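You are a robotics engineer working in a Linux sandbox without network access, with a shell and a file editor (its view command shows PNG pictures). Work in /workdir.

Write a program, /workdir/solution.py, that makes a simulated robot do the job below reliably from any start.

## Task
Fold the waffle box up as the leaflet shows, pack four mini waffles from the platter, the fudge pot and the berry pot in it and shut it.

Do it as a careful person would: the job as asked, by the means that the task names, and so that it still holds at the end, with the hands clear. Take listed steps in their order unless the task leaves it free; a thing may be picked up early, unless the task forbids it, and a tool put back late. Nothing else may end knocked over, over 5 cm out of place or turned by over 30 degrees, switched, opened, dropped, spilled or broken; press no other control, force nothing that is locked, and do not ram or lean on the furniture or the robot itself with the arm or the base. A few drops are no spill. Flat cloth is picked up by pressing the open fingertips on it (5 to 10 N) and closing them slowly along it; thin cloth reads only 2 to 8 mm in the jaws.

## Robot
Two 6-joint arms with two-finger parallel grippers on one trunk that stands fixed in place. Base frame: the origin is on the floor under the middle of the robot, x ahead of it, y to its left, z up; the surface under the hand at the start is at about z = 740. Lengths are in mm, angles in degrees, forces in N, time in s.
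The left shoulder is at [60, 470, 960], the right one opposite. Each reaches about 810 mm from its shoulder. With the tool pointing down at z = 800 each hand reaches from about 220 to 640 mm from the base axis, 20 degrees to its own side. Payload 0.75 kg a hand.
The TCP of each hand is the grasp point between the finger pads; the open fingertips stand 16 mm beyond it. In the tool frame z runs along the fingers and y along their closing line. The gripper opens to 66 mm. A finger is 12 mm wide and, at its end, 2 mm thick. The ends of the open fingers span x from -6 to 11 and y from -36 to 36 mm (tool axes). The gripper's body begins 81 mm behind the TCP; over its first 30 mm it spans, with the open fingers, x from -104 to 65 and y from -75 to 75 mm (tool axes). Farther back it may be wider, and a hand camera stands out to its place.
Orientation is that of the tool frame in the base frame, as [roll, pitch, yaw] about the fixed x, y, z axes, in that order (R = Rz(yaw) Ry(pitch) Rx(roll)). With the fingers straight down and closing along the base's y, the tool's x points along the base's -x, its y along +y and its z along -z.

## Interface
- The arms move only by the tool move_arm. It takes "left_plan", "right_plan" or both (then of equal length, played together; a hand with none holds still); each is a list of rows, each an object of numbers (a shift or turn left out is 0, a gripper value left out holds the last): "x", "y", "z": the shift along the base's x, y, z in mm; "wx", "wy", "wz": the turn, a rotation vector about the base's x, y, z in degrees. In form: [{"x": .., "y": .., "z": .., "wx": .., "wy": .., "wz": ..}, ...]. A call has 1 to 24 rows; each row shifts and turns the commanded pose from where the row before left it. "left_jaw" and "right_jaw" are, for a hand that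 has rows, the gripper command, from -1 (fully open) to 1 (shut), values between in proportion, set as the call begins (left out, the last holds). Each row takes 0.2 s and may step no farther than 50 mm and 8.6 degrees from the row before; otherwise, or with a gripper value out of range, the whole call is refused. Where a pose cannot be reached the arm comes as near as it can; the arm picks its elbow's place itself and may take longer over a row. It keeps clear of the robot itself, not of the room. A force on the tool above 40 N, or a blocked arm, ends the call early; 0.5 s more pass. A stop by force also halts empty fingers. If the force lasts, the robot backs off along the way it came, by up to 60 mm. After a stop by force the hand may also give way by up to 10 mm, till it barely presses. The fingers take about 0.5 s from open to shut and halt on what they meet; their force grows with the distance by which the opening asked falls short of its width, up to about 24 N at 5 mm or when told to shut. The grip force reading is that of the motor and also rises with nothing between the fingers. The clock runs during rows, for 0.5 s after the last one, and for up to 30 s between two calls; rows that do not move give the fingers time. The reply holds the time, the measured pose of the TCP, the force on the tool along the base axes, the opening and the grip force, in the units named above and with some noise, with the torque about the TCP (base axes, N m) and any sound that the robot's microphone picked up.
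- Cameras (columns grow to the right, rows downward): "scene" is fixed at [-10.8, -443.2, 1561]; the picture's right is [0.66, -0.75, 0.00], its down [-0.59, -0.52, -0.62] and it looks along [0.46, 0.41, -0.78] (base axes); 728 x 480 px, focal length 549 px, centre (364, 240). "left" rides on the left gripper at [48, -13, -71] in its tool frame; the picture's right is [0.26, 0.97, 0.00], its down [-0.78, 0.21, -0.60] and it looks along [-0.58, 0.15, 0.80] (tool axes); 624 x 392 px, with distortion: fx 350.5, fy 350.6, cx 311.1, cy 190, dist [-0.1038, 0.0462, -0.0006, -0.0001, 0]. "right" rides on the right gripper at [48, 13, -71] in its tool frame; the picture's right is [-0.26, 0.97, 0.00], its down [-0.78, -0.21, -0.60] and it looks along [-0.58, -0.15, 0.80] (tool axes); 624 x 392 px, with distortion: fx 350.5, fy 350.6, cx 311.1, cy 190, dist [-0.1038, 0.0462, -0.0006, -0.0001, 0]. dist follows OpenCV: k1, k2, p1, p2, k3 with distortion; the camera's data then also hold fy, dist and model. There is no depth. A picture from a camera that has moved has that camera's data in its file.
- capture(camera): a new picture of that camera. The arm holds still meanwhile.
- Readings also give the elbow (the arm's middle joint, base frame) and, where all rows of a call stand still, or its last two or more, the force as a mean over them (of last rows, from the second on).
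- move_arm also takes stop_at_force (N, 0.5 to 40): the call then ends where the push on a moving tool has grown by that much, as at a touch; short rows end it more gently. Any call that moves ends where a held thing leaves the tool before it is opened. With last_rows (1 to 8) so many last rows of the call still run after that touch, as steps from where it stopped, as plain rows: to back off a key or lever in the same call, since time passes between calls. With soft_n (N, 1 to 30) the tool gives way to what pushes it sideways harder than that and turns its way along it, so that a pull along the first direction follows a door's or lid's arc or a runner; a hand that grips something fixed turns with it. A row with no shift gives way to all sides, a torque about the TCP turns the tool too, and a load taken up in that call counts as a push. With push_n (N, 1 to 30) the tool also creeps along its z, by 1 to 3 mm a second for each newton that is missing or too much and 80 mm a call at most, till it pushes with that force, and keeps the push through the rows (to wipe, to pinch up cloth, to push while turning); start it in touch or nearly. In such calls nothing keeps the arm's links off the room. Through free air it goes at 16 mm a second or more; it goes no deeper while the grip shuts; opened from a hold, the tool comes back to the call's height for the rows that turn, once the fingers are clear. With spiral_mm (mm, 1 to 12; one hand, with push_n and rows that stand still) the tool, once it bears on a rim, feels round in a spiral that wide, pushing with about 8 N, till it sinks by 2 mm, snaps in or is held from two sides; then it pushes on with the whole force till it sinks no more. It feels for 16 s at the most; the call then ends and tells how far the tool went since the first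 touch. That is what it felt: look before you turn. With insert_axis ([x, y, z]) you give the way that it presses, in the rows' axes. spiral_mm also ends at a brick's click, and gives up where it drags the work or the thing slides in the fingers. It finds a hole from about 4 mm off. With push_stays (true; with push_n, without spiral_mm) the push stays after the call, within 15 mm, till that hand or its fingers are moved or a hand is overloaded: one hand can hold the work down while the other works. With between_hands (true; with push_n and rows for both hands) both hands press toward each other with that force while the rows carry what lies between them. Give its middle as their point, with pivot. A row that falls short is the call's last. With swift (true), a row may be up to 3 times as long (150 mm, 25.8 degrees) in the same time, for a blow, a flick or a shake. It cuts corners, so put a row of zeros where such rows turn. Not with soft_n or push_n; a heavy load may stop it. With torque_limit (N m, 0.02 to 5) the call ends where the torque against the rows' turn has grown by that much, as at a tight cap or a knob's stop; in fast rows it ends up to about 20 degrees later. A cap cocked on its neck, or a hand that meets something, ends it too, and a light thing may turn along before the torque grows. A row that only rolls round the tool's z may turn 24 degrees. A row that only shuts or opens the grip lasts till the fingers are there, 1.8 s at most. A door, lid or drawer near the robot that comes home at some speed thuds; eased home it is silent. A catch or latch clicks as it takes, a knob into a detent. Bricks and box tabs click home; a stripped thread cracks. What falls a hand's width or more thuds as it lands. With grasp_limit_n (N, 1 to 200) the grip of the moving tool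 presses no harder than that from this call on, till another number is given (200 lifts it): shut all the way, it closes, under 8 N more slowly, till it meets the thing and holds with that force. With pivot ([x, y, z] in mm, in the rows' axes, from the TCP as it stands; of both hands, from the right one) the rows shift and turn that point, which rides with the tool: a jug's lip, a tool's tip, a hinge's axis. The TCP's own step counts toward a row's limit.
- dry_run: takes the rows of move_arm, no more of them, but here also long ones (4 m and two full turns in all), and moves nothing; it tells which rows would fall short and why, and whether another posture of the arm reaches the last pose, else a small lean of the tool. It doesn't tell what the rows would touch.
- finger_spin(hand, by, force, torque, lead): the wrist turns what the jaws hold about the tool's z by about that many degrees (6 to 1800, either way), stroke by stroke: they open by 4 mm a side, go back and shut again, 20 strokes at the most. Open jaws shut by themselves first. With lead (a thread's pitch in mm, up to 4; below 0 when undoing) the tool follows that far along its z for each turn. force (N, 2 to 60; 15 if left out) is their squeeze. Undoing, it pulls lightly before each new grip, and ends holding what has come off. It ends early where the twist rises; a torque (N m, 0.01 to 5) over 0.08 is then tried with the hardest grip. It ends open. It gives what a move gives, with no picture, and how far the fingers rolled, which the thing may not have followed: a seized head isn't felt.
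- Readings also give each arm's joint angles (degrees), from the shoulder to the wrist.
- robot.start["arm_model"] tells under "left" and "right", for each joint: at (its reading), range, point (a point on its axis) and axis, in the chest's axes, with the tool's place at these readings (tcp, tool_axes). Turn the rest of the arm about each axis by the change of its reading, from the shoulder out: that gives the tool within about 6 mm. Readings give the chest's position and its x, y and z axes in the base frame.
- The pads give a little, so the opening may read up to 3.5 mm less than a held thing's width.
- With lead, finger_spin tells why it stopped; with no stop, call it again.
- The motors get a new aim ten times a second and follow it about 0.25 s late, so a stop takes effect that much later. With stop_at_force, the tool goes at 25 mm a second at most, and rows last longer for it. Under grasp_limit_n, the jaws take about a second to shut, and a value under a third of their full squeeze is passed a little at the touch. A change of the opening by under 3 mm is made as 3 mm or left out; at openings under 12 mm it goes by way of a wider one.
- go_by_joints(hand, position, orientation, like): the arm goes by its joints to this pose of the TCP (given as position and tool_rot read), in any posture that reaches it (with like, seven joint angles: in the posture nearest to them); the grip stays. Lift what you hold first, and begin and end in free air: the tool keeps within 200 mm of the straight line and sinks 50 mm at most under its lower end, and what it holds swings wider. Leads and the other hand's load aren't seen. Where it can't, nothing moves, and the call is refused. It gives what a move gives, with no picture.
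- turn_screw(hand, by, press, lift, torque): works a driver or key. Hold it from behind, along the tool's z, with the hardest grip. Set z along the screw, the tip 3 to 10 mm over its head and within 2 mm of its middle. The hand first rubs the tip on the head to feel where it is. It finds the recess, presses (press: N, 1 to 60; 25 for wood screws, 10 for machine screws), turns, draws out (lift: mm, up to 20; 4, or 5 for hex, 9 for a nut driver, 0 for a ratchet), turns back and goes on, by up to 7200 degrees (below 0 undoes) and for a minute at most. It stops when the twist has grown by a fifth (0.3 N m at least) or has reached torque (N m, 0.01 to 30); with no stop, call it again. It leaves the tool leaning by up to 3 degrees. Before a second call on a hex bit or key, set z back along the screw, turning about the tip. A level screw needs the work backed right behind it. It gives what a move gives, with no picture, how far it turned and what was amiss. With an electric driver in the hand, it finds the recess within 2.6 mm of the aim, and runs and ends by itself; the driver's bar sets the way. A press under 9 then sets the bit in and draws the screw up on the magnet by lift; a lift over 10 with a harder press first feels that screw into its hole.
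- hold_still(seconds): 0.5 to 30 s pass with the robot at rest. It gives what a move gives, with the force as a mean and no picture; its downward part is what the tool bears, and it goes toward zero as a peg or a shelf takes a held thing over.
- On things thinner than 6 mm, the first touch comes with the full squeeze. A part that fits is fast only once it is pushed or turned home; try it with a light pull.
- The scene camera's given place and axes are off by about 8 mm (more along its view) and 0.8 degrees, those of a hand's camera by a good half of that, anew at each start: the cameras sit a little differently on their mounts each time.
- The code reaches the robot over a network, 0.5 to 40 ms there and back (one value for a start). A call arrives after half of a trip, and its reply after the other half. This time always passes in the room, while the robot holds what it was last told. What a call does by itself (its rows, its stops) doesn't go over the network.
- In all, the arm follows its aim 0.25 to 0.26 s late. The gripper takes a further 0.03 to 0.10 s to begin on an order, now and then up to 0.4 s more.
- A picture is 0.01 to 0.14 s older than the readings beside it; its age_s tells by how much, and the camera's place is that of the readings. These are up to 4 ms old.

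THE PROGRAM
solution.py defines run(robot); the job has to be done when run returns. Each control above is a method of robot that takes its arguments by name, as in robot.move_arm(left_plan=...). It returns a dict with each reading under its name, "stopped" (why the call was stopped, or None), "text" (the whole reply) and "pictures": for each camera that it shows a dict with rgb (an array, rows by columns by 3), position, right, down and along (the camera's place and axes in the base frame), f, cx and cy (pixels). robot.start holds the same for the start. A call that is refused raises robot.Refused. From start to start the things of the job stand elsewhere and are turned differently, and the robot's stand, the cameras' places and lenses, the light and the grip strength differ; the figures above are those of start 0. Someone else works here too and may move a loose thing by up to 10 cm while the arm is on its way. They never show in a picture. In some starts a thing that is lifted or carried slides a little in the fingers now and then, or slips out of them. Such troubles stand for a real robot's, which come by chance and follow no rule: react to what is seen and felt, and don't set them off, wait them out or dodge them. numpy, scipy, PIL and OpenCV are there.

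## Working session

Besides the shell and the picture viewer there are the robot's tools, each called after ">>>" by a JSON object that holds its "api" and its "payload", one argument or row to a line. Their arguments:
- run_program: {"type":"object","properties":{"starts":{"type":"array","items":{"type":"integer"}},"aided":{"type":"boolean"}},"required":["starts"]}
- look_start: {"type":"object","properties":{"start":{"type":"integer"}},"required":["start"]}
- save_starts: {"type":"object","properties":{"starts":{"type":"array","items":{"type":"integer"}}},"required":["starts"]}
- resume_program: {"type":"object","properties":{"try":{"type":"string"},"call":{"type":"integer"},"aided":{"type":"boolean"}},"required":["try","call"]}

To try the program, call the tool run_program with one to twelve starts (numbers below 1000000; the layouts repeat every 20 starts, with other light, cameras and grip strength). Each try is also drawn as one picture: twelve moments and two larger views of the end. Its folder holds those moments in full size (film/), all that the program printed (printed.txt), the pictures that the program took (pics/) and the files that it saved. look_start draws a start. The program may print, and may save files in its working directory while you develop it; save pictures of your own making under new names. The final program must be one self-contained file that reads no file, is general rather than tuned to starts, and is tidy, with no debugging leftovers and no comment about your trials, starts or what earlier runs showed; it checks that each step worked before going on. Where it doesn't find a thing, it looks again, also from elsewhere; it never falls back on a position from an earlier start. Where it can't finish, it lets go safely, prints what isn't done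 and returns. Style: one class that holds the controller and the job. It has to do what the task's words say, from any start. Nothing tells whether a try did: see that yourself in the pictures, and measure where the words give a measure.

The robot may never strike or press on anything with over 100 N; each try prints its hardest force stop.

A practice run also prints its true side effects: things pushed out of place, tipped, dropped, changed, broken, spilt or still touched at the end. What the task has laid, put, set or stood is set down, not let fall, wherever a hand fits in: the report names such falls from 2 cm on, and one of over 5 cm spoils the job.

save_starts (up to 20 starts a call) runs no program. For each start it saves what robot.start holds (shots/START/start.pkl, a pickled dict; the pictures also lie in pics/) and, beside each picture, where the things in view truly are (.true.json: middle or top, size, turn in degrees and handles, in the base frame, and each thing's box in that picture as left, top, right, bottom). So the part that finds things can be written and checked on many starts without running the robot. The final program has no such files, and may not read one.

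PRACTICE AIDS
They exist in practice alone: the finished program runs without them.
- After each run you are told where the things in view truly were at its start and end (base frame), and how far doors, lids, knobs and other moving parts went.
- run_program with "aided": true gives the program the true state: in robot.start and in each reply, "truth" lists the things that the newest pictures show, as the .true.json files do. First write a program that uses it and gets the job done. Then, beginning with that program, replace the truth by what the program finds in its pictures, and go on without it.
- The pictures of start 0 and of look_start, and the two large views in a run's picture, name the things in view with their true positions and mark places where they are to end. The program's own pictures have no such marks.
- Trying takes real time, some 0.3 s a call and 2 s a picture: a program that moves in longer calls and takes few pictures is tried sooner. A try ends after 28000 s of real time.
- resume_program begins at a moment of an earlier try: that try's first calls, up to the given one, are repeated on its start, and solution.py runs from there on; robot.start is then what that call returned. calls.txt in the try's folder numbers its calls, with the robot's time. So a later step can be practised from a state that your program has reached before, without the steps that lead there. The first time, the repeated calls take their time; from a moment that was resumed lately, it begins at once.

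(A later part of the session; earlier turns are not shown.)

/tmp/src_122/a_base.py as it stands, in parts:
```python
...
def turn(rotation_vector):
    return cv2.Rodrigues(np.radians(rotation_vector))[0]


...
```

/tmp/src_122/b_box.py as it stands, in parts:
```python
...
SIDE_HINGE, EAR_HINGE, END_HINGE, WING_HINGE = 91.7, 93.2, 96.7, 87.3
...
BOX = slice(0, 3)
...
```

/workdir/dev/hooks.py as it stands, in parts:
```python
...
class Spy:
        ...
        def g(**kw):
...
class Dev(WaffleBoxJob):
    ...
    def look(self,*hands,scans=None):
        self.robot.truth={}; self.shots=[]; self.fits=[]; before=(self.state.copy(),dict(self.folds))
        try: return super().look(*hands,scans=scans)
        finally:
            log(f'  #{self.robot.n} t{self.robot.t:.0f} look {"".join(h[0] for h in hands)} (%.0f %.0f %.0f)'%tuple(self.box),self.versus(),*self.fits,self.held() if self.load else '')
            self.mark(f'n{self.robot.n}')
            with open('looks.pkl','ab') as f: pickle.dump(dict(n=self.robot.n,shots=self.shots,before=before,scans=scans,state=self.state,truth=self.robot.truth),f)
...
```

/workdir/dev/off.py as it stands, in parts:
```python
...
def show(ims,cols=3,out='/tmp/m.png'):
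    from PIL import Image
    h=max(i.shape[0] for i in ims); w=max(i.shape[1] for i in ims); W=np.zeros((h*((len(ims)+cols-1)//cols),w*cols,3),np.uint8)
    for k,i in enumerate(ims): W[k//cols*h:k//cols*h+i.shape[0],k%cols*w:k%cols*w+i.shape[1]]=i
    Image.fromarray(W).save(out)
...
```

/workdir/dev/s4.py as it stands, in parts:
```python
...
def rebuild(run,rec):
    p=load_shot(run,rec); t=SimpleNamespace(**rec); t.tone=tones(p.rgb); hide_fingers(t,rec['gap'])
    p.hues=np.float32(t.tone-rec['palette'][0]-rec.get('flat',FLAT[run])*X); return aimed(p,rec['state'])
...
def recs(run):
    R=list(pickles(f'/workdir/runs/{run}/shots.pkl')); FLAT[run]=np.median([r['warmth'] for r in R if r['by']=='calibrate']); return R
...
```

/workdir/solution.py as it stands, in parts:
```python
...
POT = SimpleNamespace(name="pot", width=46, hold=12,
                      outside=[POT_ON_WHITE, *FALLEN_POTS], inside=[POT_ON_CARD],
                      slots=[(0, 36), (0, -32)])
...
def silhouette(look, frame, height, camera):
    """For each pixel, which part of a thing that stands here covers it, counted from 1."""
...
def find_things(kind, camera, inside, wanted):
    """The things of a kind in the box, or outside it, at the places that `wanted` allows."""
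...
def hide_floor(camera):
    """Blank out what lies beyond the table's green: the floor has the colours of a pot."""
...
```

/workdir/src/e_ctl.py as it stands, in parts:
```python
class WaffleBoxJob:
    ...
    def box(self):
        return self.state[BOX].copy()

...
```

>>> {"api": "run_program", "payload": {
  "starts": [0,1,2,3,5,6,7,9],
  "aided": true
}}

```text
start 0: the program ran to its end; ended at 533 s after 418 calls; force stops 0; side effects: berry pot was let fall 3 cm into its place; picture: runs/123_start0/film.png
truly, at the start (base frame, mm): waffle box middle [478.0, 57.0, 741.0], turned 1.0 degrees; mini waffle middle [482.0, -252.0, 758.0], turned -79.0 degrees; waffle box inside top [478.0, 59.0, 743.0], turned 1.0 degrees; mini waffle middle [417.0, -353.0, 758.0], turned -80.0 degrees; mini waffle middle [501.0, -334.0, 758.0], turned -74.0 degrees; mini waffle middle [398.0, -272.0, 758.0], turned -75.0 degrees; fudge pot middle [566.0, -233.0, 764.0], turned -68.0 degrees; berry pot middle [585.0, -315.0, 764.0], turned -88.0 degrees; waffle box left side middle [361.0, 55.0, 741.0], turned to 0.0 degrees (shut 90.0, open 0.0); waffle box left front ear middle [363.0, -67.0, 741.0], turned to -0.0 degrees (shut 90.0, open 0.0); waffle box left back ear middle [359.0, 177.0, 741.0], turned to 0.0 degrees (shut 90.0, open 0.0); waffle box front wall middle [480.0, -65.0, 741.0], turned to -0.0 degrees (shut 90.0, open 0.0); waffle box wall top middle [480.0, -94.0, 741.0], turned to -0.0 degrees (shut 90.0, open 0.0); waffle box back wall middle [476.0, 179.0, 741.0], turned to -0.0 degrees (shut 90.0, open 0.0); waffle box inner wall middle [481.0, -123.0, 741.0], turned to 0.0 degrees (shut 90.0, open 0.0); platter middle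 [490.0, -293.0, 744.0], turned -77.0 degrees
truly, at the end (base frame, mm): waffle box middle [478.0, 57.0, 741.0], turned 1.0 degrees; mini waffle middle [531.0, -490.0, 750.0], turned -90.0 degrees; waffle box inside top [478.0, 59.0, 743.0], turned 1.0 degrees; mini waffle middle [466.0, -489.0, 750.0], turned -89.0 degrees; mini waffle middle [400.0, -490.0, 750.0], turned 0.0 degrees; mini waffle middle [333.0, -490.0, 750.0], turned -90.0 degrees; fudge pot middle [563.0, -234.0, 764.0], turned -68.0 degrees; berry pot middle [382.0, -255.0, 764.0], turned 5.0 degrees; waffle box left lid wing middle [367.0, 298.0, 741.0], turned to 0.0 degrees (shut 90.0, open 0.0); waffle box lid flap middle [472.0, 409.0, 741.0], turned to 0.0 degrees (shut 90.0, open 0.0); waffle box lid middle [474.0, 296.0, 741.0], turned to 0.0 degrees (shut 90.0, open 0.0); platter middle [490.0, -293.0, 744.0], turned -77.0 degrees; waffle box left back ear middle [359.0, 177.0, 741.0], turned to 0.0 degrees (shut 90.0, open 0.0); waffle box back wall middle [476.0, 179.0, 741.0], turned to -0.0 degrees (shut 90.0, open 0.0); waffle box right lid wing middle [581.0, 301.0, 741.0], turned to 0.0 degrees (shut 90.0, open 0.0); waffle box inner wall middle [481.0, -123.0, 741.0], turned to 0.0 degrees (shut 90.0, open 0.0)
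truly, parts that move: waffle box left side turns from 90 (shut) to 0 (open) degrees: 0 at the start, 0 to 0 on the way, 0 at the end; waffle box left front ear turns from 90 (shut) to 0 (open) degrees: -0 at the start, -0 to -0 on the way, -0 at the end; waffle box left back ear turns from 90 (shut) to 0 (open) degrees: 0 at the start, 0 to 0 on the way, 0 at the end; waffle box front wall turns from 90 (shut) to 0 (open) degrees: -0 at the start, -0 to -0 on the way, -0 at the end; waffle box wall top turns from 90 (shut) to 0 (open) degrees: -0 at the start, -0 to -0 on the way, -0 at the end; waffle box back wall turns from 90 (shut) to 0 (open) degrees: -0 at the start, -0 to -0 on the way, -0 at the end; waffle box inner wall turns from 90 (shut) to 0 (open) degrees: 0 at the start, 0 to 0 on the way, 0 at the end; waffle box left lid wing turns from 90 (shut) to 0 (open) degrees: 0 at the start, 0 to 0 on the way, 0 at the end
While trying to aside: the waffle is no longer where it was.
done

start 1: the program ran to its end; ended at 522 s after 401 calls; force stops 0; side effects: wx pot was dropped, not set down; fudge pot was let fall 5 cm into its place; picture: runs/123_start1/film.png
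truly, at the start (base frame, mm): waffle box middle [486.0, 53.0, 741.0], turned -7.0 degrees; mini waffle middle [416.0, -368.0, 758.0], turned -79.0 degrees; waffle box inside top [486.0, 55.0, 743.0], turned -7.0 degrees; mini waffle middle [479.0, -266.0, 758.0], turned -78.0 degrees; mini waffle middle [499.0, -348.0, 758.0], turned -73.0 degrees; mini waffle middle [395.0, -287.0, 758.0], turned -74.0 degrees; fudge pot middle [562.0, -245.0, 764.0], turned -67.0 degrees; berry pot middle [582.0, -327.0, 764.0], turned -87.0 degrees; waffle box left front ear middle [355.0, -55.0, 741.0], turned to -0.0 degrees (shut 90.0, open 0.0); waffle box left side middle [369.0, 66.0, 741.0], turned to 0.0 degrees (shut 90.0, open 0.0); waffle box front wall middle [472.0, -69.0, 741.0], turned to -0.0 degrees (shut 90.0, open 0.0); waffle box wall top middle [468.0, -97.0, 741.0], turned to -0.0 degrees (shut 90.0, open 0.0); waffle box inner wall middle [465.0, -126.0, 741.0], turned to 0.0 degrees (shut 90.0, open 0.0); waffle box left back ear middle [383.0, 187.0, 741.0], turned to 0.0 degrees (shut 90.0, open 0.0); platter middle [488.0, -307.0, 744.0], turned -76.0 degrees; waffle box back wall middle [500.0, 174.0, 741.0], turned to -0.0 degrees (shut 90.0, open 0.0)
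truly, at the end (base frame, mm): waffle box middle [486.0, 53.0, 741.0], turned -7.0 degrees; mini waffle middle [538.0, -491.0, 750.0], turned -90.0 degrees; waffle box inside top [486.0, 55.0, 743.0], turned -7.0 degrees; mini waffle middle [473.0, -491.0, 750.0], turned -90.0 degrees; mini waffle middle [406.0, -491.0, 750.0], turned -90.0 degrees; mini waffle middle [343.0, -491.0, 750.0], turned -90.0 degrees; fudge pot middle [457.0, -209.0, 756.0], turned 145.0 degrees; berry pot middle [427.0, -276.0, 764.0], turned -12.0 degrees; waffle box left lid wing middle [407.0, 306.0, 741.0], turned to 0.0 degrees (shut 90.0, open 0.0); platter middle [488.0, -307.0, 744.0], turned -76.0 degrees; waffle box lid flap middle [526.0, 402.0, 741.0], turned to 0.0 degrees (shut 90.0, open 0.0); waffle box lid middle [513.0, 291.0, 741.0], turned to 0.0 degrees (shut 90.0, open 0.0); waffle box left back ear middle [383.0, 187.0, 741.0], turned to 0.0 degrees (shut 90.0, open 0.0); waffle box back wall middle [500.0, 174.0, 741.0], turned to -0.0 degrees (shut 90.0, open 0.0); waffle box inner wall middle [465.0, -126.0, 741.0], turned to 0.0 degrees (shut 90.0, open 0.0); waffle box right lid wing middle [620.0, 282.0, 741.0], turned to 0.0 degrees (shut 90.0, open 0.0)
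truly, parts that move: waffle box left front ear turns from 90 (shut) to 0 (open) degrees: -0 at the start, -0 to -0 on the way, -0 at the end; waffle box left side turns from 90 (shut) to 0 (open) degrees: 0 at the start, 0 to 0 on the way, 0 at the end; waffle box front wall turns from 90 (shut) to 0 (open) degrees: -0 at the start, -0 to -0 on the way, -0 at the end; waffle box wall top turns from 90 (shut) to 0 (open) degrees: -0 at the start, -0 to -0 on the way, -0 at the end; waffle box inner wall turns from 90 (shut) to 0 (open) degrees: 0 at the start, 0 to 0 on the way, 0 at the end; waffle box left back ear turns from 90 (shut) to 0 (open) degrees: 0 at the start, 0 to 0 on the way, 0 at the end; waffle box back wall turns from 90 (shut) to 0 (open) degrees: -0 at the start, -0 to -0 on the way, -0 at the end; waffle box left lid wing turns from 90 (shut) to 0 (open) degrees: 0 at the start, 0 to 0 on the way, 0 at the end
done

start 2: the program ran to its end; ended at 676 s after 524 calls; force stops 0; side effects: none; picture: runs/123_start2/film.png
truly, at the start (base frame, mm): waffle box middle [441.0, 104.0, 741.0], turned -8.0 degrees; mini waffle middle [466.0, -248.0, 758.0], turned -94.0 degrees; waffle box inside top [441.0, 106.0, 743.0], turned -8.0 degrees; mini waffle middle [378.0, -329.0, 758.0], turned -95.0 degrees; mini waffle middle [464.0, -332.0, 758.0], turned -89.0 degrees; mini waffle middle [381.0, -245.0, 758.0], turned -90.0 degrees; fudge pot middle [552.0, -251.0, 764.0], turned -83.0 degrees; berry pot middle [550.0, -335.0, 764.0], turned -103.0 degrees; platter middle [464.0, -290.0, 744.0], turned -92.0 degrees; waffle box left front ear middle [307.0, 0.0, 741.0], turned to -0.0 degrees (shut 90.0, open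 0.0); waffle box left side middle [325.0, 121.0, 741.0], turned to 0.0 degrees (shut 90.0, open 0.0); waffle box front wall middle [423.0, -17.0, 741.0], turned to -0.0 degrees (shut 90.0, open 0.0); waffle box wall top middle [419.0, -45.0, 741.0], turned to -0.0 degrees (shut 90.0, open 0.0); waffle box inner wall middle [415.0, -74.0, 741.0], turned to 0.0 degrees (shut 90.0, open 0.0); waffle box left back ear middle [342.0, 241.0, 741.0], turned to 0.0 degrees (shut 90.0, open 0.0); waffle box right front ear middle [539.0, -34.0, 741.0], turned to -0.0 degrees (shut 90.0, open 0.0)
truly, at the end (base frame, mm): waffle box middle [441.0, 104.0, 741.0], turned -8.0 degrees; mini waffle middle [536.0, -489.0, 750.0], turned -90.0 degrees; waffle box inside top [441.0, 106.0, 743.0], turned -8.0 degrees; mini waffle middle [471.0, -490.0, 750.0], turned -90.0 degrees; mini waffle middle [408.0, -489.0, 750.0], turned -90.0 degrees; mini waffle middle [341.0, -491.0, 750.0], turned -89.0 degrees; fudge pot middle [383.0, -242.0, 769.0], turned -138.0 degrees; berry pot middle [426.0, -301.0, 764.0], turned -31.0 degrees; waffle box left lid wing middle [369.0, 360.0, 741.0], turned to 0.0 degrees (shut 90.0, open 0.0); waffle box lid middle [475.0, 341.0, 741.0], turned to 0.0 degrees (shut 90.0, open 0.0); platter middle [464.0, -290.0, 744.0], turned -92.0 degrees; waffle box left back ear middle [342.0, 241.0, 741.0], turned to 0.0 degrees (shut 90.0, open 0.0); waffle box lid flap middle [491.0, 452.0, 741.0], turned to 0.0 degrees (shut 90.0, open 0.0); waffle box back wall middle [458.0, 225.0, 741.0], turned to -0.0 degrees (shut 90.0, open 0.0); waffle box right lid wing middle [581.0, 329.0, 741.0], turned to 0.0 degrees (shut 90.0, open 0.0); waffle box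 left side middle [325.0, 121.0, 741.0], turned to 0.0 degrees (shut 90.0, open 0.0)
truly, parts that move: waffle box left front ear turns from 90 (shut) to 0 (open) degrees: -0 at the start, -0 to -0 on the way, -0 at the end; waffle box left side turns from 90 (shut) to 0 (open) degrees: 0 at the start, 0 to 0 on the way, 0 at the end; waffle box front wall turns from 90 (shut) to 0 (open) degrees: -0 at the start, -0 to -0 on the way, -0 at the end; waffle box wall top turns from 90 (shut) to 0 (open) degrees: -0 at the start, -0 to -0 on the way, -0 at the end; waffle box inner wall turns from 90 (shut) to 0 (open) degrees: 0 at the start, 0 to 0 on the way, 0 at the end; waffle box left back ear turns from 90 (shut) to 0 (open) degrees: 0 at the start, 0 to 0 on the way, 0 at the end; waffle box right front ear turns from 90 (shut) to 0 (open) degrees: -0 at the start, -0 to -0 on the way, -0 at the end; waffle box left lid wing turns from 90 (shut) to 0 (open) degrees: 0 at the start, 0 to 0 on the way, 0 at the end
While trying to aside: the waffle is no longer where it was.
done

start 3: the program ran to its end; ended at 699 s after 488 calls; force stops 0; side effects: wx pot was dropped, not set down; fudge pot was let fall 7 cm into its place; picture: runs/123_start3/film.png
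truly, at the start (base frame, mm): waffle box middle [473.0, 55.0, 741.0], turned -14.0 degrees; mini waffle middle [399.0, -221.0, 758.0], turned -96.0 degrees; waffle box inside top [473.0, 56.0, 743.0], turned -14.0 degrees; mini waffle middle [387.0, -305.0, 758.0], turned -101.0 degrees; mini waffle middle [472.0, -317.0, 758.0], turned -95.0 degrees; mini waffle middle [484.0, -234.0, 758.0], turned -100.0 degrees; fudge pot middle [569.0, -246.0, 764.0], turned -89.0 degrees; berry pot middle [557.0, -329.0, 764.0], turned -109.0 degrees; waffle box left side middle [359.0, 84.0, 741.0], turned to 0.0 degrees (shut 90.0, open 0.0); waffle box left front ear middle [329.0, -35.0, 741.0], turned to -0.0 degrees (shut 90.0, open 0.0); platter middle [477.0, -275.0, 744.0], turned -98.0 degrees; waffle box front wall middle [442.0, -64.0, 741.0], turned to -0.0 degrees (shut 90.0, open 0.0); waffle box wall top middle [435.0, -92.0, 741.0], turned to -0.0 degrees (shut 90.0, open 0.0); waffle box inner wall middle [428.0, -119.0, 741.0], turned to 0.0 degrees (shut 90.0, open 0.0); waffle box left back ear middle [389.0, 202.0, 741.0], turned to 0.0 degrees (shut 90.0, open 0.0); waffle box back wall middle [503.0, 173.0, 741.0], turned to -0.0 degrees (shut 90.0, open 0.0)
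truly, at the end (base frame, mm): waffle box middle [473.0, 55.0, 741.0], turned -14.0 degrees; mini waffle middle [528.0, -492.0, 750.0], turned -91.0 degrees; waffle box inside top [473.0, 56.0, 743.0], turned -14.0 degrees; mini waffle middle [465.0, -492.0, 750.0], turned -90.0 degrees; mini waffle middle [396.0, -494.0, 750.0], turned -91.0 degrees; mini waffle middle [398.0, -492.0, 770.0], turned -91.0 degrees; fudge pot middle [391.0, -318.0, 764.0], turned -89.0 degrees; berry pot middle [442.0, -333.0, 764.0], turned -113.0 degrees; waffle box left lid wing middle [429.0, 316.0, 741.0], turned to 0.0 degrees (shut 90.0, open 0.0); platter middle [477.0, -275.0, 744.0], turned -98.0 degrees; waffle box left back ear middle [389.0, 202.0, 741.0], turned to 0.0 degrees (shut 90.0, open 0.0); waffle box lid flap middle [559.0, 396.0, 741.0], turned to 0.0 degrees (shut 90.0, open 0.0); waffle box lid middle [532.0, 287.0, 741.0], turned to 0.0 degrees (shut 90.0, open 0.0); waffle box back wall middle [503.0, 173.0, 741.0], turned to -0.0 degrees (shut 90.0, open 0.0); waffle box inner wall middle [428.0, -119.0, 741.0], turned to 0.0 degrees (shut 90.0, open 0.0); waffle box left side middle [359.0, 84.0, 741.0], turned to 0.0 degrees (shut 90.0, open 0.0)
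truly, parts that move: waffle box left side turns from 90 (shut) to 0 (open) degrees: 0 at the start, 0 to 0 on the way, 0 at the end; waffle box left front ear turns from 90 (shut) to 0 (open) degrees: -0 at the start, -0 to -0 on the way, -0 at the end; waffle box front wall turns from 90 (shut) to 0 (open) degrees: -0 at the start, -0 to -0 on the way, -0 at the end; waffle box wall top turns from 90 (shut) to 0 (open) degrees: -0 at the start, -0 to -0 on the way, -0 at the end; waffle box inner wall turns from 90 (shut) to 0 (open) degrees: 0 at the start, 0 to 0 on the way, 0 at the end; waffle box left back ear turns from 90 (shut) to 0 (open) degrees: 0 at the start, 0 to 0 on the way, 0 at the end; waffle box back wall turns from 90 (shut) to 0 (open) degrees: -0 at the start, -0 to -0 on the way, -0 at the end; waffle box left lid wing turns from 90 (shut) to 0 (open) degrees: 0 at the start, 0 to 0 on the way, 0 at the end
While trying to aside: stopped in row 3 (right hand): the held thing left the tool; the commanded pose is now the measured one.
While trying to aside: no waffle is to be seen.
While trying to aside: no waffle is to be seen.
While trying to aside: no waffle is to be seen.
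While trying to aside: no waffle is to be seen.
done

start 5: the program ran to its end; ended at 582 s after 447 calls; force stops 0; side effects: none; picture: runs/123_start5/film.png
truly, at the start (base frame, mm): waffle box middle [456.0, 29.0, 741.0], turned -1.0 degrees; mini waffle middle [456.0, -351.0, 758.0], turned -71.0 degrees; waffle box inside top [457.0, 31.0, 743.0], turned -1.0 degrees; mini waffle middle [433.0, -270.0, 758.0], turned -76.0 degrees; mini waffle middle [373.0, -375.0, 758.0], turned -77.0 degrees; mini waffle middle [350.0, -294.0, 758.0], turned -72.0 degrees; fudge pot middle [516.0, -247.0, 764.0], turned -65.0 degrees; berry pot middle [539.0, -327.0, 764.0], turned -85.0 degrees; waffle box left side middle [339.0, 31.0, 741.0], turned to 0.0 degrees (shut 90.0, open 0.0); waffle box left front ear middle [337.0, -91.0, 741.0], turned to -0.0 degrees (shut 90.0, open 0.0); waffle box front wall middle [454.0, -93.0, 741.0], turned to -0.0 degrees (shut 90.0, open 0.0); waffle box wall top middle [454.0, -122.0, 741.0], turned to -0.0 degrees (shut 90.0, open 0.0); waffle box left back ear middle [342.0, 153.0, 741.0], turned to 0.0 degrees (shut 90.0, open 0.0); platter middle [443.0, -311.0, 744.0], turned -74.0 degrees; waffle box inner wall middle [453.0, -150.0, 741.0], turned to 0.0 degrees (shut 90.0, open 0.0); waffle box back wall middle [459.0, 151.0, 741.0], turned to -0.0 degrees (shut 90.0, open 0.0)
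truly, at the end (base frame, mm): waffle box middle [456.0, 29.0, 741.0], turned -1.0 degrees; mini waffle middle [534.0, -488.0, 750.0], turned -90.0 degrees; waffle box inside top [457.0, 31.0, 743.0], turned -1.0 degrees; mini waffle middle [471.0, -489.0, 750.0], turned -90.0 degrees; mini waffle middle [402.0, -491.0, 750.0], turned -92.0 degrees; mini waffle middle [340.0, -489.0, 750.0], turned -90.0 degrees; fudge pot middle [435.0, -442.0, 756.0], turned 173.0 degrees; berry pot middle [538.0, -327.0, 764.0], turned -85.0 degrees; waffle box left lid wing middle [354.0, 274.0, 741.0], turned to 0.0 degrees (shut 90.0, open 0.0); platter middle [443.0, -311.0, 744.0], turned -74.0 degrees; waffle box lid flap middle [463.0, 381.0, 741.0], turned to 0.0 degrees (shut 90.0, open 0.0); waffle box lid middle [461.0, 268.0, 741.0], turned to 0.0 degrees (shut 90.0, open 0.0); waffle box left back ear middle [342.0, 153.0, 741.0], turned to 0.0 degrees (shut 90.0, open 0.0); waffle box right lid wing middle [568.0, 270.0, 741.0], turned to 0.0 degrees (shut 90.0, open 0.0); waffle box inner wall middle [453.0, -150.0, 741.0], turned to 0.0 degrees (shut 90.0, open 0.0); waffle box back wall middle [459.0, 151.0, 741.0], turned to -0.0 degrees (shut 90.0, open 0.0)
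truly, parts that move: waffle box left side turns from 90 (shut) to 0 (open) degrees: 0 at the start, 0 to 0 on the way, 0 at the end; waffle box left front ear turns from 90 (shut) to 0 (open) degrees: -0 at the start, -0 to -0 on the way, -0 at the end; waffle box front wall turns from 90 (shut) to 0 (open) degrees: -0 at the start, -0 to -0 on the way, -0 at the end; waffle box wall top turns from 90 (shut) to 0 (open) degrees: -0 at the start, -0 to -0 on the way, -0 at the end; waffle box left back ear turns from 90 (shut) to 0 (open) degrees: 0 at the start, 0 to 0 on the way, 0 at the end; waffle box inner wall turns from 90 (shut) to 0 (open) degrees: 0 at the start, 0 to 0 on the way, 0 at the end; waffle box back wall turns from 90 (shut) to 0 (open) degrees: -0 at the start, -0 to -0 on the way, -0 at the end; waffle box left lid wing turns from 90 (shut) to 0 (open) degrees: 0 at the start, 0 to 0 on the way, 0 at the end
While trying to take: stopped in row 3 (right hand): the held thing left the tool; the commanded pose is now the measured one.
done

start 6: the program ran to its end; ended at 596 s after 449 calls; force stops 0; side effects: none; picture: runs/123_start6/film.png
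truly, at the start (base frame, mm): waffle box middle [442.0, 42.0, 741.0], turned -23.0 degrees; mini waffle middle [461.0, -344.0, 758.0], turned -81.0 degrees; waffle box inside top [443.0, 44.0, 743.0], turned -23.0 degrees; mini waffle middle [376.0, -353.0, 758.0], turned -87.0 degrees; mini waffle middle [452.0, -260.0, 758.0], turned -86.0 degrees; mini waffle middle [366.0, -270.0, 758.0], turned -82.0 degrees; fudge pot middle [537.0, -251.0, 764.0], turned -75.0 degrees; berry pot middle [547.0, -334.0, 764.0], turned -95.0 degrees; waffle box left front ear middle [287.0, -25.0, 741.0], turned to -0.0 degrees (shut 90.0, open 0.0); waffle box left side middle [334.0, 88.0, 741.0], turned to 0.0 degrees (shut 90.0, open 0.0); waffle box front wall middle [394.0, -70.0, 741.0], turned to -0.0 degrees (shut 90.0, open 0.0); waffle box wall top middle [383.0, -97.0, 741.0], turned to -0.0 degrees (shut 90.0, open 0.0); waffle box inner wall middle [372.0, -123.0, 741.0], turned to 0.0 degrees (shut 90.0, open 0.0); platter middle [456.0, -302.0, 744.0], turned -84.0 degrees; waffle box left back ear middle [381.0, 200.0, 741.0], turned to 0.0 degrees (shut 90.0, open 0.0); waffle box right front ear middle [502.0, -116.0, 741.0], turned to -0.0 degrees (shut 90.0, open 0.0)
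truly, at the end (base frame, mm): waffle box middle [442.0, 42.0, 741.0], turned -23.0 degrees; mini waffle middle [531.0, -489.0, 750.0], turned -91.0 degrees; waffle box inside top [443.0, 44.0, 743.0], turned -23.0 degrees; mini waffle middle [469.0, -490.0, 750.0], turned -91.0 degrees; mini waffle middle [401.0, -488.0, 750.0], turned -91.0 degrees; mini waffle middle [337.0, -489.0, 750.0], turned -90.0 degrees; fudge pot middle [532.0, -243.0, 764.0], turned -76.0 degrees; berry pot middle [401.0, -201.0, 760.0], turned -151.0 degrees; waffle box left lid wing middle [437.0, 308.0, 741.0], turned to 0.0 degrees (shut 90.0, open 0.0); platter middle [447.0, -293.0, 744.0], turned -85.0 degrees; waffle box left back ear middle [381.0, 200.0, 741.0], turned to 0.0 degrees (shut 90.0, open 0.0); waffle box lid middle [535.0, 263.0, 741.0], turned to 0.0 degrees (shut 90.0, open 0.0); waffle box lid flap middle [578.0, 367.0, 741.0], turned to 0.0 degrees (shut 90.0, open 0.0); waffle box inner wall middle [372.0, -123.0, 741.0], turned to 0.0 degrees (shut 90.0, open 0.0); waffle box back wall middle [489.0, 155.0, 741.0], turned to -0.0 degrees (shut 90.0, open 0.0); waffle box wall top middle [383.0, -97.0, 741.0], turned to -0.0 degrees (shut 90.0, open 0.0)
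truly, parts that move: waffle box left front ear turns from 90 (shut) to 0 (open) degrees: -0 at the start, -0 to -0 on the way, -0 at the end; waffle box left side turns from 90 (shut) to 0 (open) degrees: 0 at the start, 0 to 0 on the way, 0 at the end; waffle box front wall turns from 90 (shut) to 0 (open) degrees: -0 at the start, -0 to -0 on the way, -0 at the end; waffle box wall top turns from 90 (shut) to 0 (open) degrees: -0 at the start, -0 to -0 on the way, -0 at the end; waffle box inner wall turns from 90 (shut) to 0 (open) degrees: 0 at the start, 0 to 0 on the way, 0 at the end; waffle box left back ear turns from 90 (shut) to 0 (open) degrees: 0 at the start, 0 to 0 on the way, 0 at the end; waffle box right front ear turns from 90 (shut) to 0 (open) degrees: -0 at the start, -0 to -0 on the way, -0 at the end; waffle box left lid wing turns from 90 (shut) to 0 (open) degrees: 0 at the start, 0 to 0 on the way, 0 at the end
While trying to take: stopped in row 5 (right hand): the held thing left the tool; the commanded pose is now the measured one.
done

start 7: the program ran to its end; ended at 574 s after 437 calls; force stops 0; side effects: fudge pot was let fall 4 cm into its place; picture: runs/123_start7/film.png
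truly, at the start (base frame, mm): waffle box middle [439.0, 25.0, 741.0], turned 20.0 degrees; mini waffle middle [343.0, -276.0, 758.0], turned -80.0 degrees; waffle box inside top [439.0, 27.0, 743.0], turned 20.0 degrees; mini waffle middle [355.0, -359.0, 758.0], turned -85.0 degrees; mini waffle middle [440.0, -347.0, 758.0], turned -79.0 degrees; mini waffle middle [428.0, -264.0, 758.0], turned -84.0 degrees; fudge pot middle [513.0, -252.0, 764.0], turned -73.0 degrees; berry pot middle [525.0, -335.0, 764.0], turned -93.0 degrees; waffle box left side middle [329.0, -15.0, 741.0], turned to 0.0 degrees (shut 90.0, open 0.0); waffle box left front ear middle [372.0, -130.0, 741.0], turned to -0.0 degrees (shut 90.0, open 0.0); waffle box left back ear middle [287.0, 99.0, 741.0], turned to 0.0 degrees (shut 90.0, open 0.0); waffle box front wall middle [482.0, -89.0, 741.0], turned to -0.0 degrees (shut 90.0, open 0.0); waffle box back wall middle [397.0, 140.0, 741.0], turned to -0.0 degrees (shut 90.0, open 0.0); waffle box wall top middle [492.0, -116.0, 741.0], turned to -0.0 degrees (shut 90.0, open 0.0); waffle box inner wall middle [502.0, -143.0, 741.0], turned to 0.0 degrees (shut 90.0, open 0.0); platter middle [433.0, -306.0, 744.0], turned -82.0 degrees
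truly, at the end (base frame, mm): waffle box middle [439.0, 25.0, 741.0], turned 20.0 degrees; mini waffle middle [526.0, -487.0, 750.0], turned -90.0 degrees; waffle box inside top [439.0, 27.0, 743.0], turned 20.0 degrees; mini waffle middle [461.0, -487.0, 750.0], turned -90.0 degrees; mini waffle middle [397.0, -487.0, 750.0], turned -90.0 degrees; mini waffle middle [331.0, -488.0, 750.0], turned -90.0 degrees; fudge pot middle [453.0, -212.0, 761.0], turned -6.0 degrees; berry pot middle [407.0, -220.0, 761.0], turned 174.0 degrees; waffle box lid flap middle [316.0, 355.0, 741.0], turned to 0.0 degrees (shut 90.0, open 0.0); platter middle [433.0, -306.0, 744.0], turned -82.0 degrees; waffle box lid middle [356.0, 250.0, 741.0], turned to 0.0 degrees (shut 90.0, open 0.0); waffle box right lid wing middle [455.0, 290.0, 741.0], turned to 0.0 degrees (shut 90.0, open 0.0); waffle box left lid wing middle [254.0, 216.0, 741.0], turned to 0.0 degrees (shut 90.0, open 0.0); waffle box left front ear middle [372.0, -130.0, 741.0], turned to -0.0 degrees (shut 90.0, open 0.0); waffle box back wall middle [397.0, 140.0, 741.0], turned to -0.0 degrees (shut 90.0, open 0.0); waffle box right back ear middle [506.0, 180.0, 741.0], turned to 0.0 degrees (shut 90.0, open 0.0)
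truly, parts that move: waffle box left side turns from 90 (shut) to 0 (open) degrees: 0 at the start, 0 to 0 on the way, 0 at the end; waffle box left front ear turns from 90 (shut) to 0 (open) degrees: -0 at the start, -0 to -0 on the way, -0 at the end; waffle box left back ear turns from 90 (shut) to 0 (open) degrees: 0 at the start, 0 to 0 on the way, 0 at the end; waffle box front wall turns from 90 (shut) to 0 (open) degrees: -0 at the start, -0 to -0 on the way, -0 at the end; waffle box back wall turns from 90 (shut) to 0 (open) degrees: -0 at the start, -0 to -0 on the way, -0 at the end; waffle box wall top turns from 90 (shut) to 0 (open) degrees: -0 at the start, -0 to -0 on the way, -0 at the end; waffle box inner wall turns from 90 (shut) to 0 (open) degrees: 0 at the start, 0 to 0 on the way, 0 at the end; waffle box lid flap turns from 90 (shut) to 0 (open) degrees: 0 at the start, 0 to 0 on the way, 0 at the end
While trying to take: the pot is no longer where it was.
done

start 9: the program ran to its end; ended at 521 s after 403 calls; force stops 0; side effects: none; picture: runs/123_start9/film.png
truly, at the start (base frame, mm): waffle box middle [380.0, 55.0, 741.0], turned -30.0 degrees; mini waffle middle [431.0, -255.0, 758.0], turned -86.0 degrees; waffle box inside top [381.0, 57.0, 743.0], turned -30.0 degrees; mini waffle middle [345.0, -264.0, 758.0], turned -82.0 degrees; mini waffle middle [354.0, -348.0, 758.0], turned -87.0 degrees; mini waffle middle [439.0, -339.0, 758.0], turned -81.0 degrees; fudge pot middle [516.0, -246.0, 764.0], turned -75.0 degrees; berry pot middle [525.0, -330.0, 764.0], turned -95.0 degrees; waffle box front wall middle [319.0, -51.0, 741.0], turned to -0.0 degrees (shut 90.0, open 0.0); waffle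 box wall top middle [305.0, -76.0, 741.0], turned to -0.0 degrees (shut 90.0, open 0.0); waffle box inner wall middle [291.0, -100.0, 741.0], turned to 0.0 degrees (shut 90.0, open 0.0); waffle box left side middle [279.0, 114.0, 741.0], turned to 0.0 degrees (shut 90.0, open 0.0); waffle box left front ear middle [218.0, 7.0, 741.0], turned to -0.0 degrees (shut 90.0, open 0.0); waffle box right side middle [482.0, -3.0, 741.0], turned to 0.0 degrees (shut 90.0, open 0.0); waffle box right front ear middle [420.0, -109.0, 741.0], turned to -0.0 degrees (shut 90.0, open 0.0); platter middle [434.0, -297.0, 744.0], turned -84.0 degrees
truly, at the end (base frame, mm): waffle box middle [380.0, 55.0, 741.0], turned -30.0 degrees; mini waffle middle [534.0, -488.0, 750.0], turned -89.0 degrees; waffle box inside top [381.0, 57.0, 743.0], turned -30.0 degrees; mini waffle middle [470.0, -488.0, 750.0], turned -90.0 degrees; mini waffle middle [405.0, -489.0, 750.0], turned -90.0 degrees; mini waffle middle [337.0, -489.0, 750.0], turned -90.0 degrees; fudge pot middle [471.0, -232.0, 764.0], turned 16.0 degrees; berry pot middle [536.0, -337.0, 764.0], turned -98.0 degrees; waffle box left lid wing middle [409.0, 319.0, 741.0], turned to 0.0 degrees (shut 90.0, open 0.0); platter middle [434.0, -297.0, 744.0], turned -84.0 degrees; waffle box left back ear middle [340.0, 219.0, 741.0], turned to 0.0 degrees (shut 90.0, open 0.0); waffle box lid middle [500.0, 262.0, 741.0], turned to 0.0 degrees (shut 90.0, open 0.0); waffle box lid flap middle [556.0, 360.0, 741.0], turned to 0.0 degrees (shut 90.0, open 0.0); waffle box back wall middle [441.0, 161.0, 741.0], turned to -0.0 degrees (shut 90.0, open 0.0); waffle box left side middle [279.0, 114.0, 741.0], turned to 0.0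 degrees (shut 90.0, open 0.0); waffle box right front ear middle [420.0, -109.0, 741.0], turned to -0.0 degrees (shut 90.0, open 0.0)
truly, parts that move: waffle box front wall turns from 90 (shut) to 0 (open) degrees: -0 at the start, -0 to -0 on the way, -0 at the end; waffle box wall top turns from 90 (shut) to 0 (open) degrees: -0 at the start, -0 to -0 on the way, -0 at the end; waffle box inner wall turns from 90 (shut) to 0 (open) degrees: 0 at the start, 0 to 0 on the way, 0 at the end; waffle box left side turns from 90 (shut) to 0 (open) degrees: 0 at the start, 0 to 0 on the way, 0 at the end; waffle box left front ear turns from 90 (shut) to 0 (open) degrees: -0 at the start, -0 to -0 on the way, -0 at the end; waffle box right side turns from 90 (shut) to 0 (open) degrees: 0 at the start, 0 to 0 on the way, 0 at the end; waffle box right front ear turns from 90 (shut) to 0 (open) degrees: -0 at the start, -0 to -0 on the way, -0 at the end; waffle box left lid wing turns from 90 (shut) to 0 (open) degrees: 0 at the start, 0 to 0 on the way, 0 at the end
done
```

```bash
cd /workdir; for d in runs/123_start*; do echo "--- $d"; grep -E "DROPPED|ERR|pick p|seek .*T[0-9]|SHORT" $d/log.txt | cut -c1-130; done
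```

```text
--- runs/123_start0
ERR aside:1973 take:1637 pick_up:1912 pick_up:1580 sight:1915 sight:1565 the waffle is no longer where it was
    #293 pick p(105 -371|9) az 10 h 8.0 41.2
  DROPPED berry pot [458.0, -311.0, 764.0] -88.0 0 [748.0, 780.0]
    #339 pick p(-21 -367|9) az 10 h 8.0 41.2
  DROPPED berry pot [382.0, -255.0, 764.0] 5.0 0 [748.0, 780.0]
    #385 pick p(86 -290|9) az 10 h 8.0 41.0
--- runs/123_start1
    #278 pick p(76 -298|17) az 10 h 8.0 40.7
  DROPPED fudge pot [457.0, -209.0, 756.0] 145.0 0 [740.0, 772.0]
    #324 pick p(96 -379|17) az 10 h 8.0 41.9
  DROPPED fudge pot [457.0, -209.0, 756.0] 145.0 0 [740.0, 772.0]
    #370 pick p(-60 -330|17) az 10 h 8.0 42.8
--- runs/123_start2
ERR aside:1973 take:1637 pick_up:1912 pick_up:1580 sight:1915 sight:1565 the waffle is no longer where it was
    #293 pick p(105 -439|18) az 10 h 8.0 41.8
  DROPPED berry pot [416.0, -311.0, 764.0] -30.0 0 [748.0, 780.0]
    #339 pick p(108 -355|18) az 10 h 8.0 42.2
  DROPPED berry pot [416.0, -311.0, 764.0] -30.0 0 [748.0, 780.0]
    #360 seek p(32 -382|-50)T79
    #385 pick p(33 -382|47)T79 az 40 h 8.0 33.3
    #412 seek p(-62 -427|308)T79 p(-19 -406|8)
    #437 pick p(-62 -425|46)T79 az 38 h 8.0 33.3
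    #464 seek p(-59 -345|-51)T79 p(-19 -406|8)
    #489 pick p(-20 -406|18) az 10 h 8.0 41.4
--- runs/123_start3
ERR aside:1973 lower_load:1594 feel_down:1918 feel_down:1553 follow:912 play:1888 play:892 carry_on:847 stopped in row 3 (right ha
ERR aside:1973 take:1634 seek:1910 seek:1497 no waffle is to be seen
ERR aside:1973 take:1634 seek:1910 seek:1497 no waffle is to be seen
ERR aside:1973 take:1634 seek:1910 seek:1497 no waffle is to be seen
ERR aside:1973 take:1634 seek:1910 seek:1497 no waffle is to be seen
    #362 pick p(95 -300|24) az 10 h 8.0 42.0
  DROPPED fudge pot [391.0, -318.0, 764.0] -89.0 0 [748.0, 780.0]
    #408 pick p(83 -383|24) az 10 h 8.0 42.0
  DROPPED fudge pot [391.0, -318.0, 764.0] -89.0 0 [748.0, 780.0]
    #454 pick p(-31 -387|24) az 10 h 8.0 42.0
--- runs/123_start5
    #272 pick p(56 -275|11) az 10 h 8.0 41.6
  DROPPED fudge pot [464.0, -257.0, 764.0] -53.0 0 [748.0, 780.0]
    #318 pick p(6 -285|11) az 10 h 8.0 41.9
  DROPPED fudge pot [416.0, -298.0, 769.0] -83.0 80 [735.0, 802.0]
    #345 seek p(80 -356|1) p(-43 -326|2)T79
    #370 pick p(-43 -325|1)T79 az 2 h 8.0 38.6
ERR take:1640 help_pot_up:1628 lower_load:1594 feel_down:1918 feel_down:1553 follow:912 play:1888 play:892 carry_on:847 stopped in
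    #412 pick p(79 -356|11) az 10 h 8.0 42.1
--- runs/123_start6
    #197 seek w(23 -385|31) p(106 -376|23) p(96 -292|23) p(-3 -263|295)T79
    #250 seek p(96 -292|23) p(106 -375|23) p(-17 -275|258)T79
    #275 pick p(106 -375|33) az 10 h 8.0 40.5
  DROPPED berry pot [449.0, -298.0, 764.0] -94.0 0 [748.0, 780.0]
    #321 pick p(8 -340|33) az 10 h 8.0 40.5
  DROPPED berry pot [351.0, -211.0, 761.0] 160.0 80 [733.0, 788.0]
    #348 seek p(-92 -257|129)T79 p(96 -292|23) p(-19 -277|261)T79
ERR take:1640 help_pot_up:1625 pick_up:1912 pick_up:1587 move:919 follow:912 play:1888 play:892 carry_on:847 stopped in row 5 (rig
    #391 seek p(90 -287|23) p(4 -260|292)T79
    #416 pick p(90 -286|33) az 10 h 8.0 42.0
--- runs/123_start7
    #278 pick p(72 -277|-10) az 10 h 8.0 42.2
  DROPPED fudge pot [451.0, -215.0, 762.0] -7.0 26 [735.0, 789.0]
    #330 pick p(84 -360|-10) az 10 h 8.0 42.4
  DROPPED fudge pot [453.0, -212.0, 761.0] -6.0 21 [736.0, 786.0]
    #357 seek p(-20 -259|270)T79
ERR take:1640 help_pot_up:1625 pick_up:1912 pick_up:1577 sight:1915 sight:1565 the pot is no longer where it was
    #403 pick p(-30 -243|-10) az 10 h 0.0 46.4
--- runs/123_start9
    #277 pick p(133 -301|40) az 10 h 8.0 42.2
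  DROPPED fudge pot [485.0, -302.0, 764.0] -75.0 0 [748.0, 780.0]
    #323 pick p(101 -357|40) az 10 h 8.0 42.2
  DROPPED fudge pot [469.0, -233.0, 764.0] 15.0 0 [748.0, 780.0]
    #369 pick p(86 -288|40) az 10 h 8.0 41.8
```

```bash
cd /workdir && for s in 2 5 6; do echo "--- $s"; awk '/^== 1/{f=1} f' runs/123_start$s/log.txt | grep -v "^    #.*felt" | sed -E 's/m\([^)]*\) ?//g' | cut -c1-150; done; grep -n "felt" runs/123_start5/log.txt | tail -5 | cut -c1-220
```

```text
--- 2
== 1 #312 t410
    #314 seek p(108 -356|8)
      true f(115 -353 24|15 0) b(-21 -413 24|-22 0)
    #339 pick p(108 -355|18) az 10 h 8.0 42.2
  DROPPED berry pot [416.0, -311.0, 764.0] -30.0 0 [748.0, 780.0]
== 2 #358 t470
    #360 seek p(32 -382|-50)T79
      true f(38 -380 29|-34 80) b(-21 -413 24|-22 0)
    #385 pick p(33 -382|47)T79 az 40 h 8.0 33.3
    #412 seek p(-62 -427|308)T79 p(-19 -406|8)
      true f(-57 -425 29|-38 80) b(-13 -405 24|-22 0)
    #437 pick p(-62 -425|46)T79 az 38 h 8.0 33.3
    #464 seek p(-59 -345|-51)T79 p(-19 -406|8)
      true f(-54 -344 29|-40 80) b(-13 -405 24|-22 0)
    #489 pick p(-20 -406|18) az 10 h 8.0 41.4
--- 5
== 1 #291 t382
    #293 seek p(80 -356|1) p(6 -286|1)
      true f(9 -284 24|38 0) b(84 -354 24|6 0)
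    #318 pick p(6 -285|11) az 10 h 8.0 41.9
  DROPPED fudge pot [416.0, -298.0, 769.0] -83.0 80 [735.0, 802.0]
== 2 #343 t450
    #345 seek p(80 -356|1) p(-43 -326|2)T79
      true f(-39 -325 29|8 80) b(84 -354 24|6 0)
    #370 pick p(-43 -325|1)T79 az 2 h 8.0 38.6
  #373 STOP stopped in row 3 (right hand): the held thing left the tool; the commanded pose 
ERR take:1640 help_pot_up:1628 lower_load:1594 feel_down:1918 feel_down:1553 follow:912 play:1888 play:892 carry_on:847 stopped in row 3 (right hand):
    #387 seek p(80 -355|1)
      true f(-20 -469 16|-6 180) b(84 -354 24|6 0)
    #412 pick p(79 -356|11) az 10 h 8.0 42.1
--- 6
== 1 #294 t393
    #296 seek p(96 -292|23) p(8 -339|23)
      true f(99 -292 24|38 0) b(11 -339 24|19 0)
    #321 pick p(8 -340|33) az 10 h 8.0 40.5
  DROPPED berry pot [351.0, -211.0, 761.0] 160.0 80 [733.0, 788.0]
== 2 #346 t463
    #348 seek p(-92 -257|129)T79 p(96 -292|23) p(-19 -277|261)T79
      true f(99 -292 24|38 0) b(-87 -252 21|3 80)
  #377 STOP stopped in row 5 (right hand): the held thing left the tool; the commanded pose 
ERR take:1640 help_pot_up:1625 pick_up:1912 pick_up:1587 move:919 follow:912 play:1888 play:892 carry_on:847 stopped in row 5 (right hand): the held t
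    #391 seek p(90 -287|23) p(4 -260|292)T79
      true f(93 -286 24|37 0) b(-37 -242 20|-38 80)
    #416 pick p(90 -286|33) az 10 h 8.0 42.0
31:    #315 felt 0.0 F 1.9 0.6 2.3 2.1 1.6 1.6 2.2 1.8 0.8 2.0 1.1 1.1 2.0 1.4 1.6 1.3 2.1 2.4
37:    #367 felt 0.0 F 1.8 1.1 1.9 2.8 1.7 2.9 2.1 2.1 0.7 2.1 2.0 3.1 1.3 1.6 1.3 1.4 1.1 1.5
40:    #375 felt None F -0.4
44:    #409 felt 0.0 F 1.2 0.5 1.0 2.2 1.7 1.7 1.4 2.3 1.8 1.4 1.4 1.3 2.9 2.4 0.7 1.2 0.7 2.2
46:    #437 felt 0.0 F 1.9 0.7 1.6 1.3 2.1 0.0 0.9 0.9 1.4 1.7 1.9 1.4 1.6 0.2 1.8 1.2 0.9 1.5 1.2 1.0 2.1 5.2
```

```bash
cd /workdir && cat > dev/s5.py <<'E'
__name__='x'; exec(open('/workdir/dev/s4.py').read())
def outline(im,look,frame,h,cam,col):
    d=silhouette(look,frame,h,cam)
    for k in (1,2): cv2.drawContours(im,cv2.findContours(np.uint8(d==k),cv2.RETR_LIST,cv2.CHAIN_APPROX_NONE)[0],-1,col,1)
def tile(run,r,crop=None):
    cam=hide_floor(rebuild(run,r)); box=r['state'][BOX]
    w=lambda g:np.abs((g[...,:2]-box[:2])@turn(box[2]*Z)[:2,:2]).max(-1)-SIDE_HINGE>20
    T=find_things(POT,cam,False,w); im=cam.rgb.copy()
    for t in T: outline(im,t.look,t.frame,t.height,cam,(0,0,255) if t.look.tilt==0 else (255,0,0))
    cv2.putText(im,f"{run[4:]} {r['n']}",(5,20),0,.6,(255,255,0),2)
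    return im,T
if len(sys.argv)>1 and sys.argv[1]=='show':
    ims=[]
    for a in sys.argv[2:]:
        run,n=a.split(':'); ims.append(tile(run,next(r for r in recs(run) if r['n']==int(n)))[0])
    show(ims)
E
python3 dev/s5.py show 123_start6:197 123_start6:348 123_start6:391 123_start7:357 123_start2:360 123_start5:345
```

```text
(no output)
```

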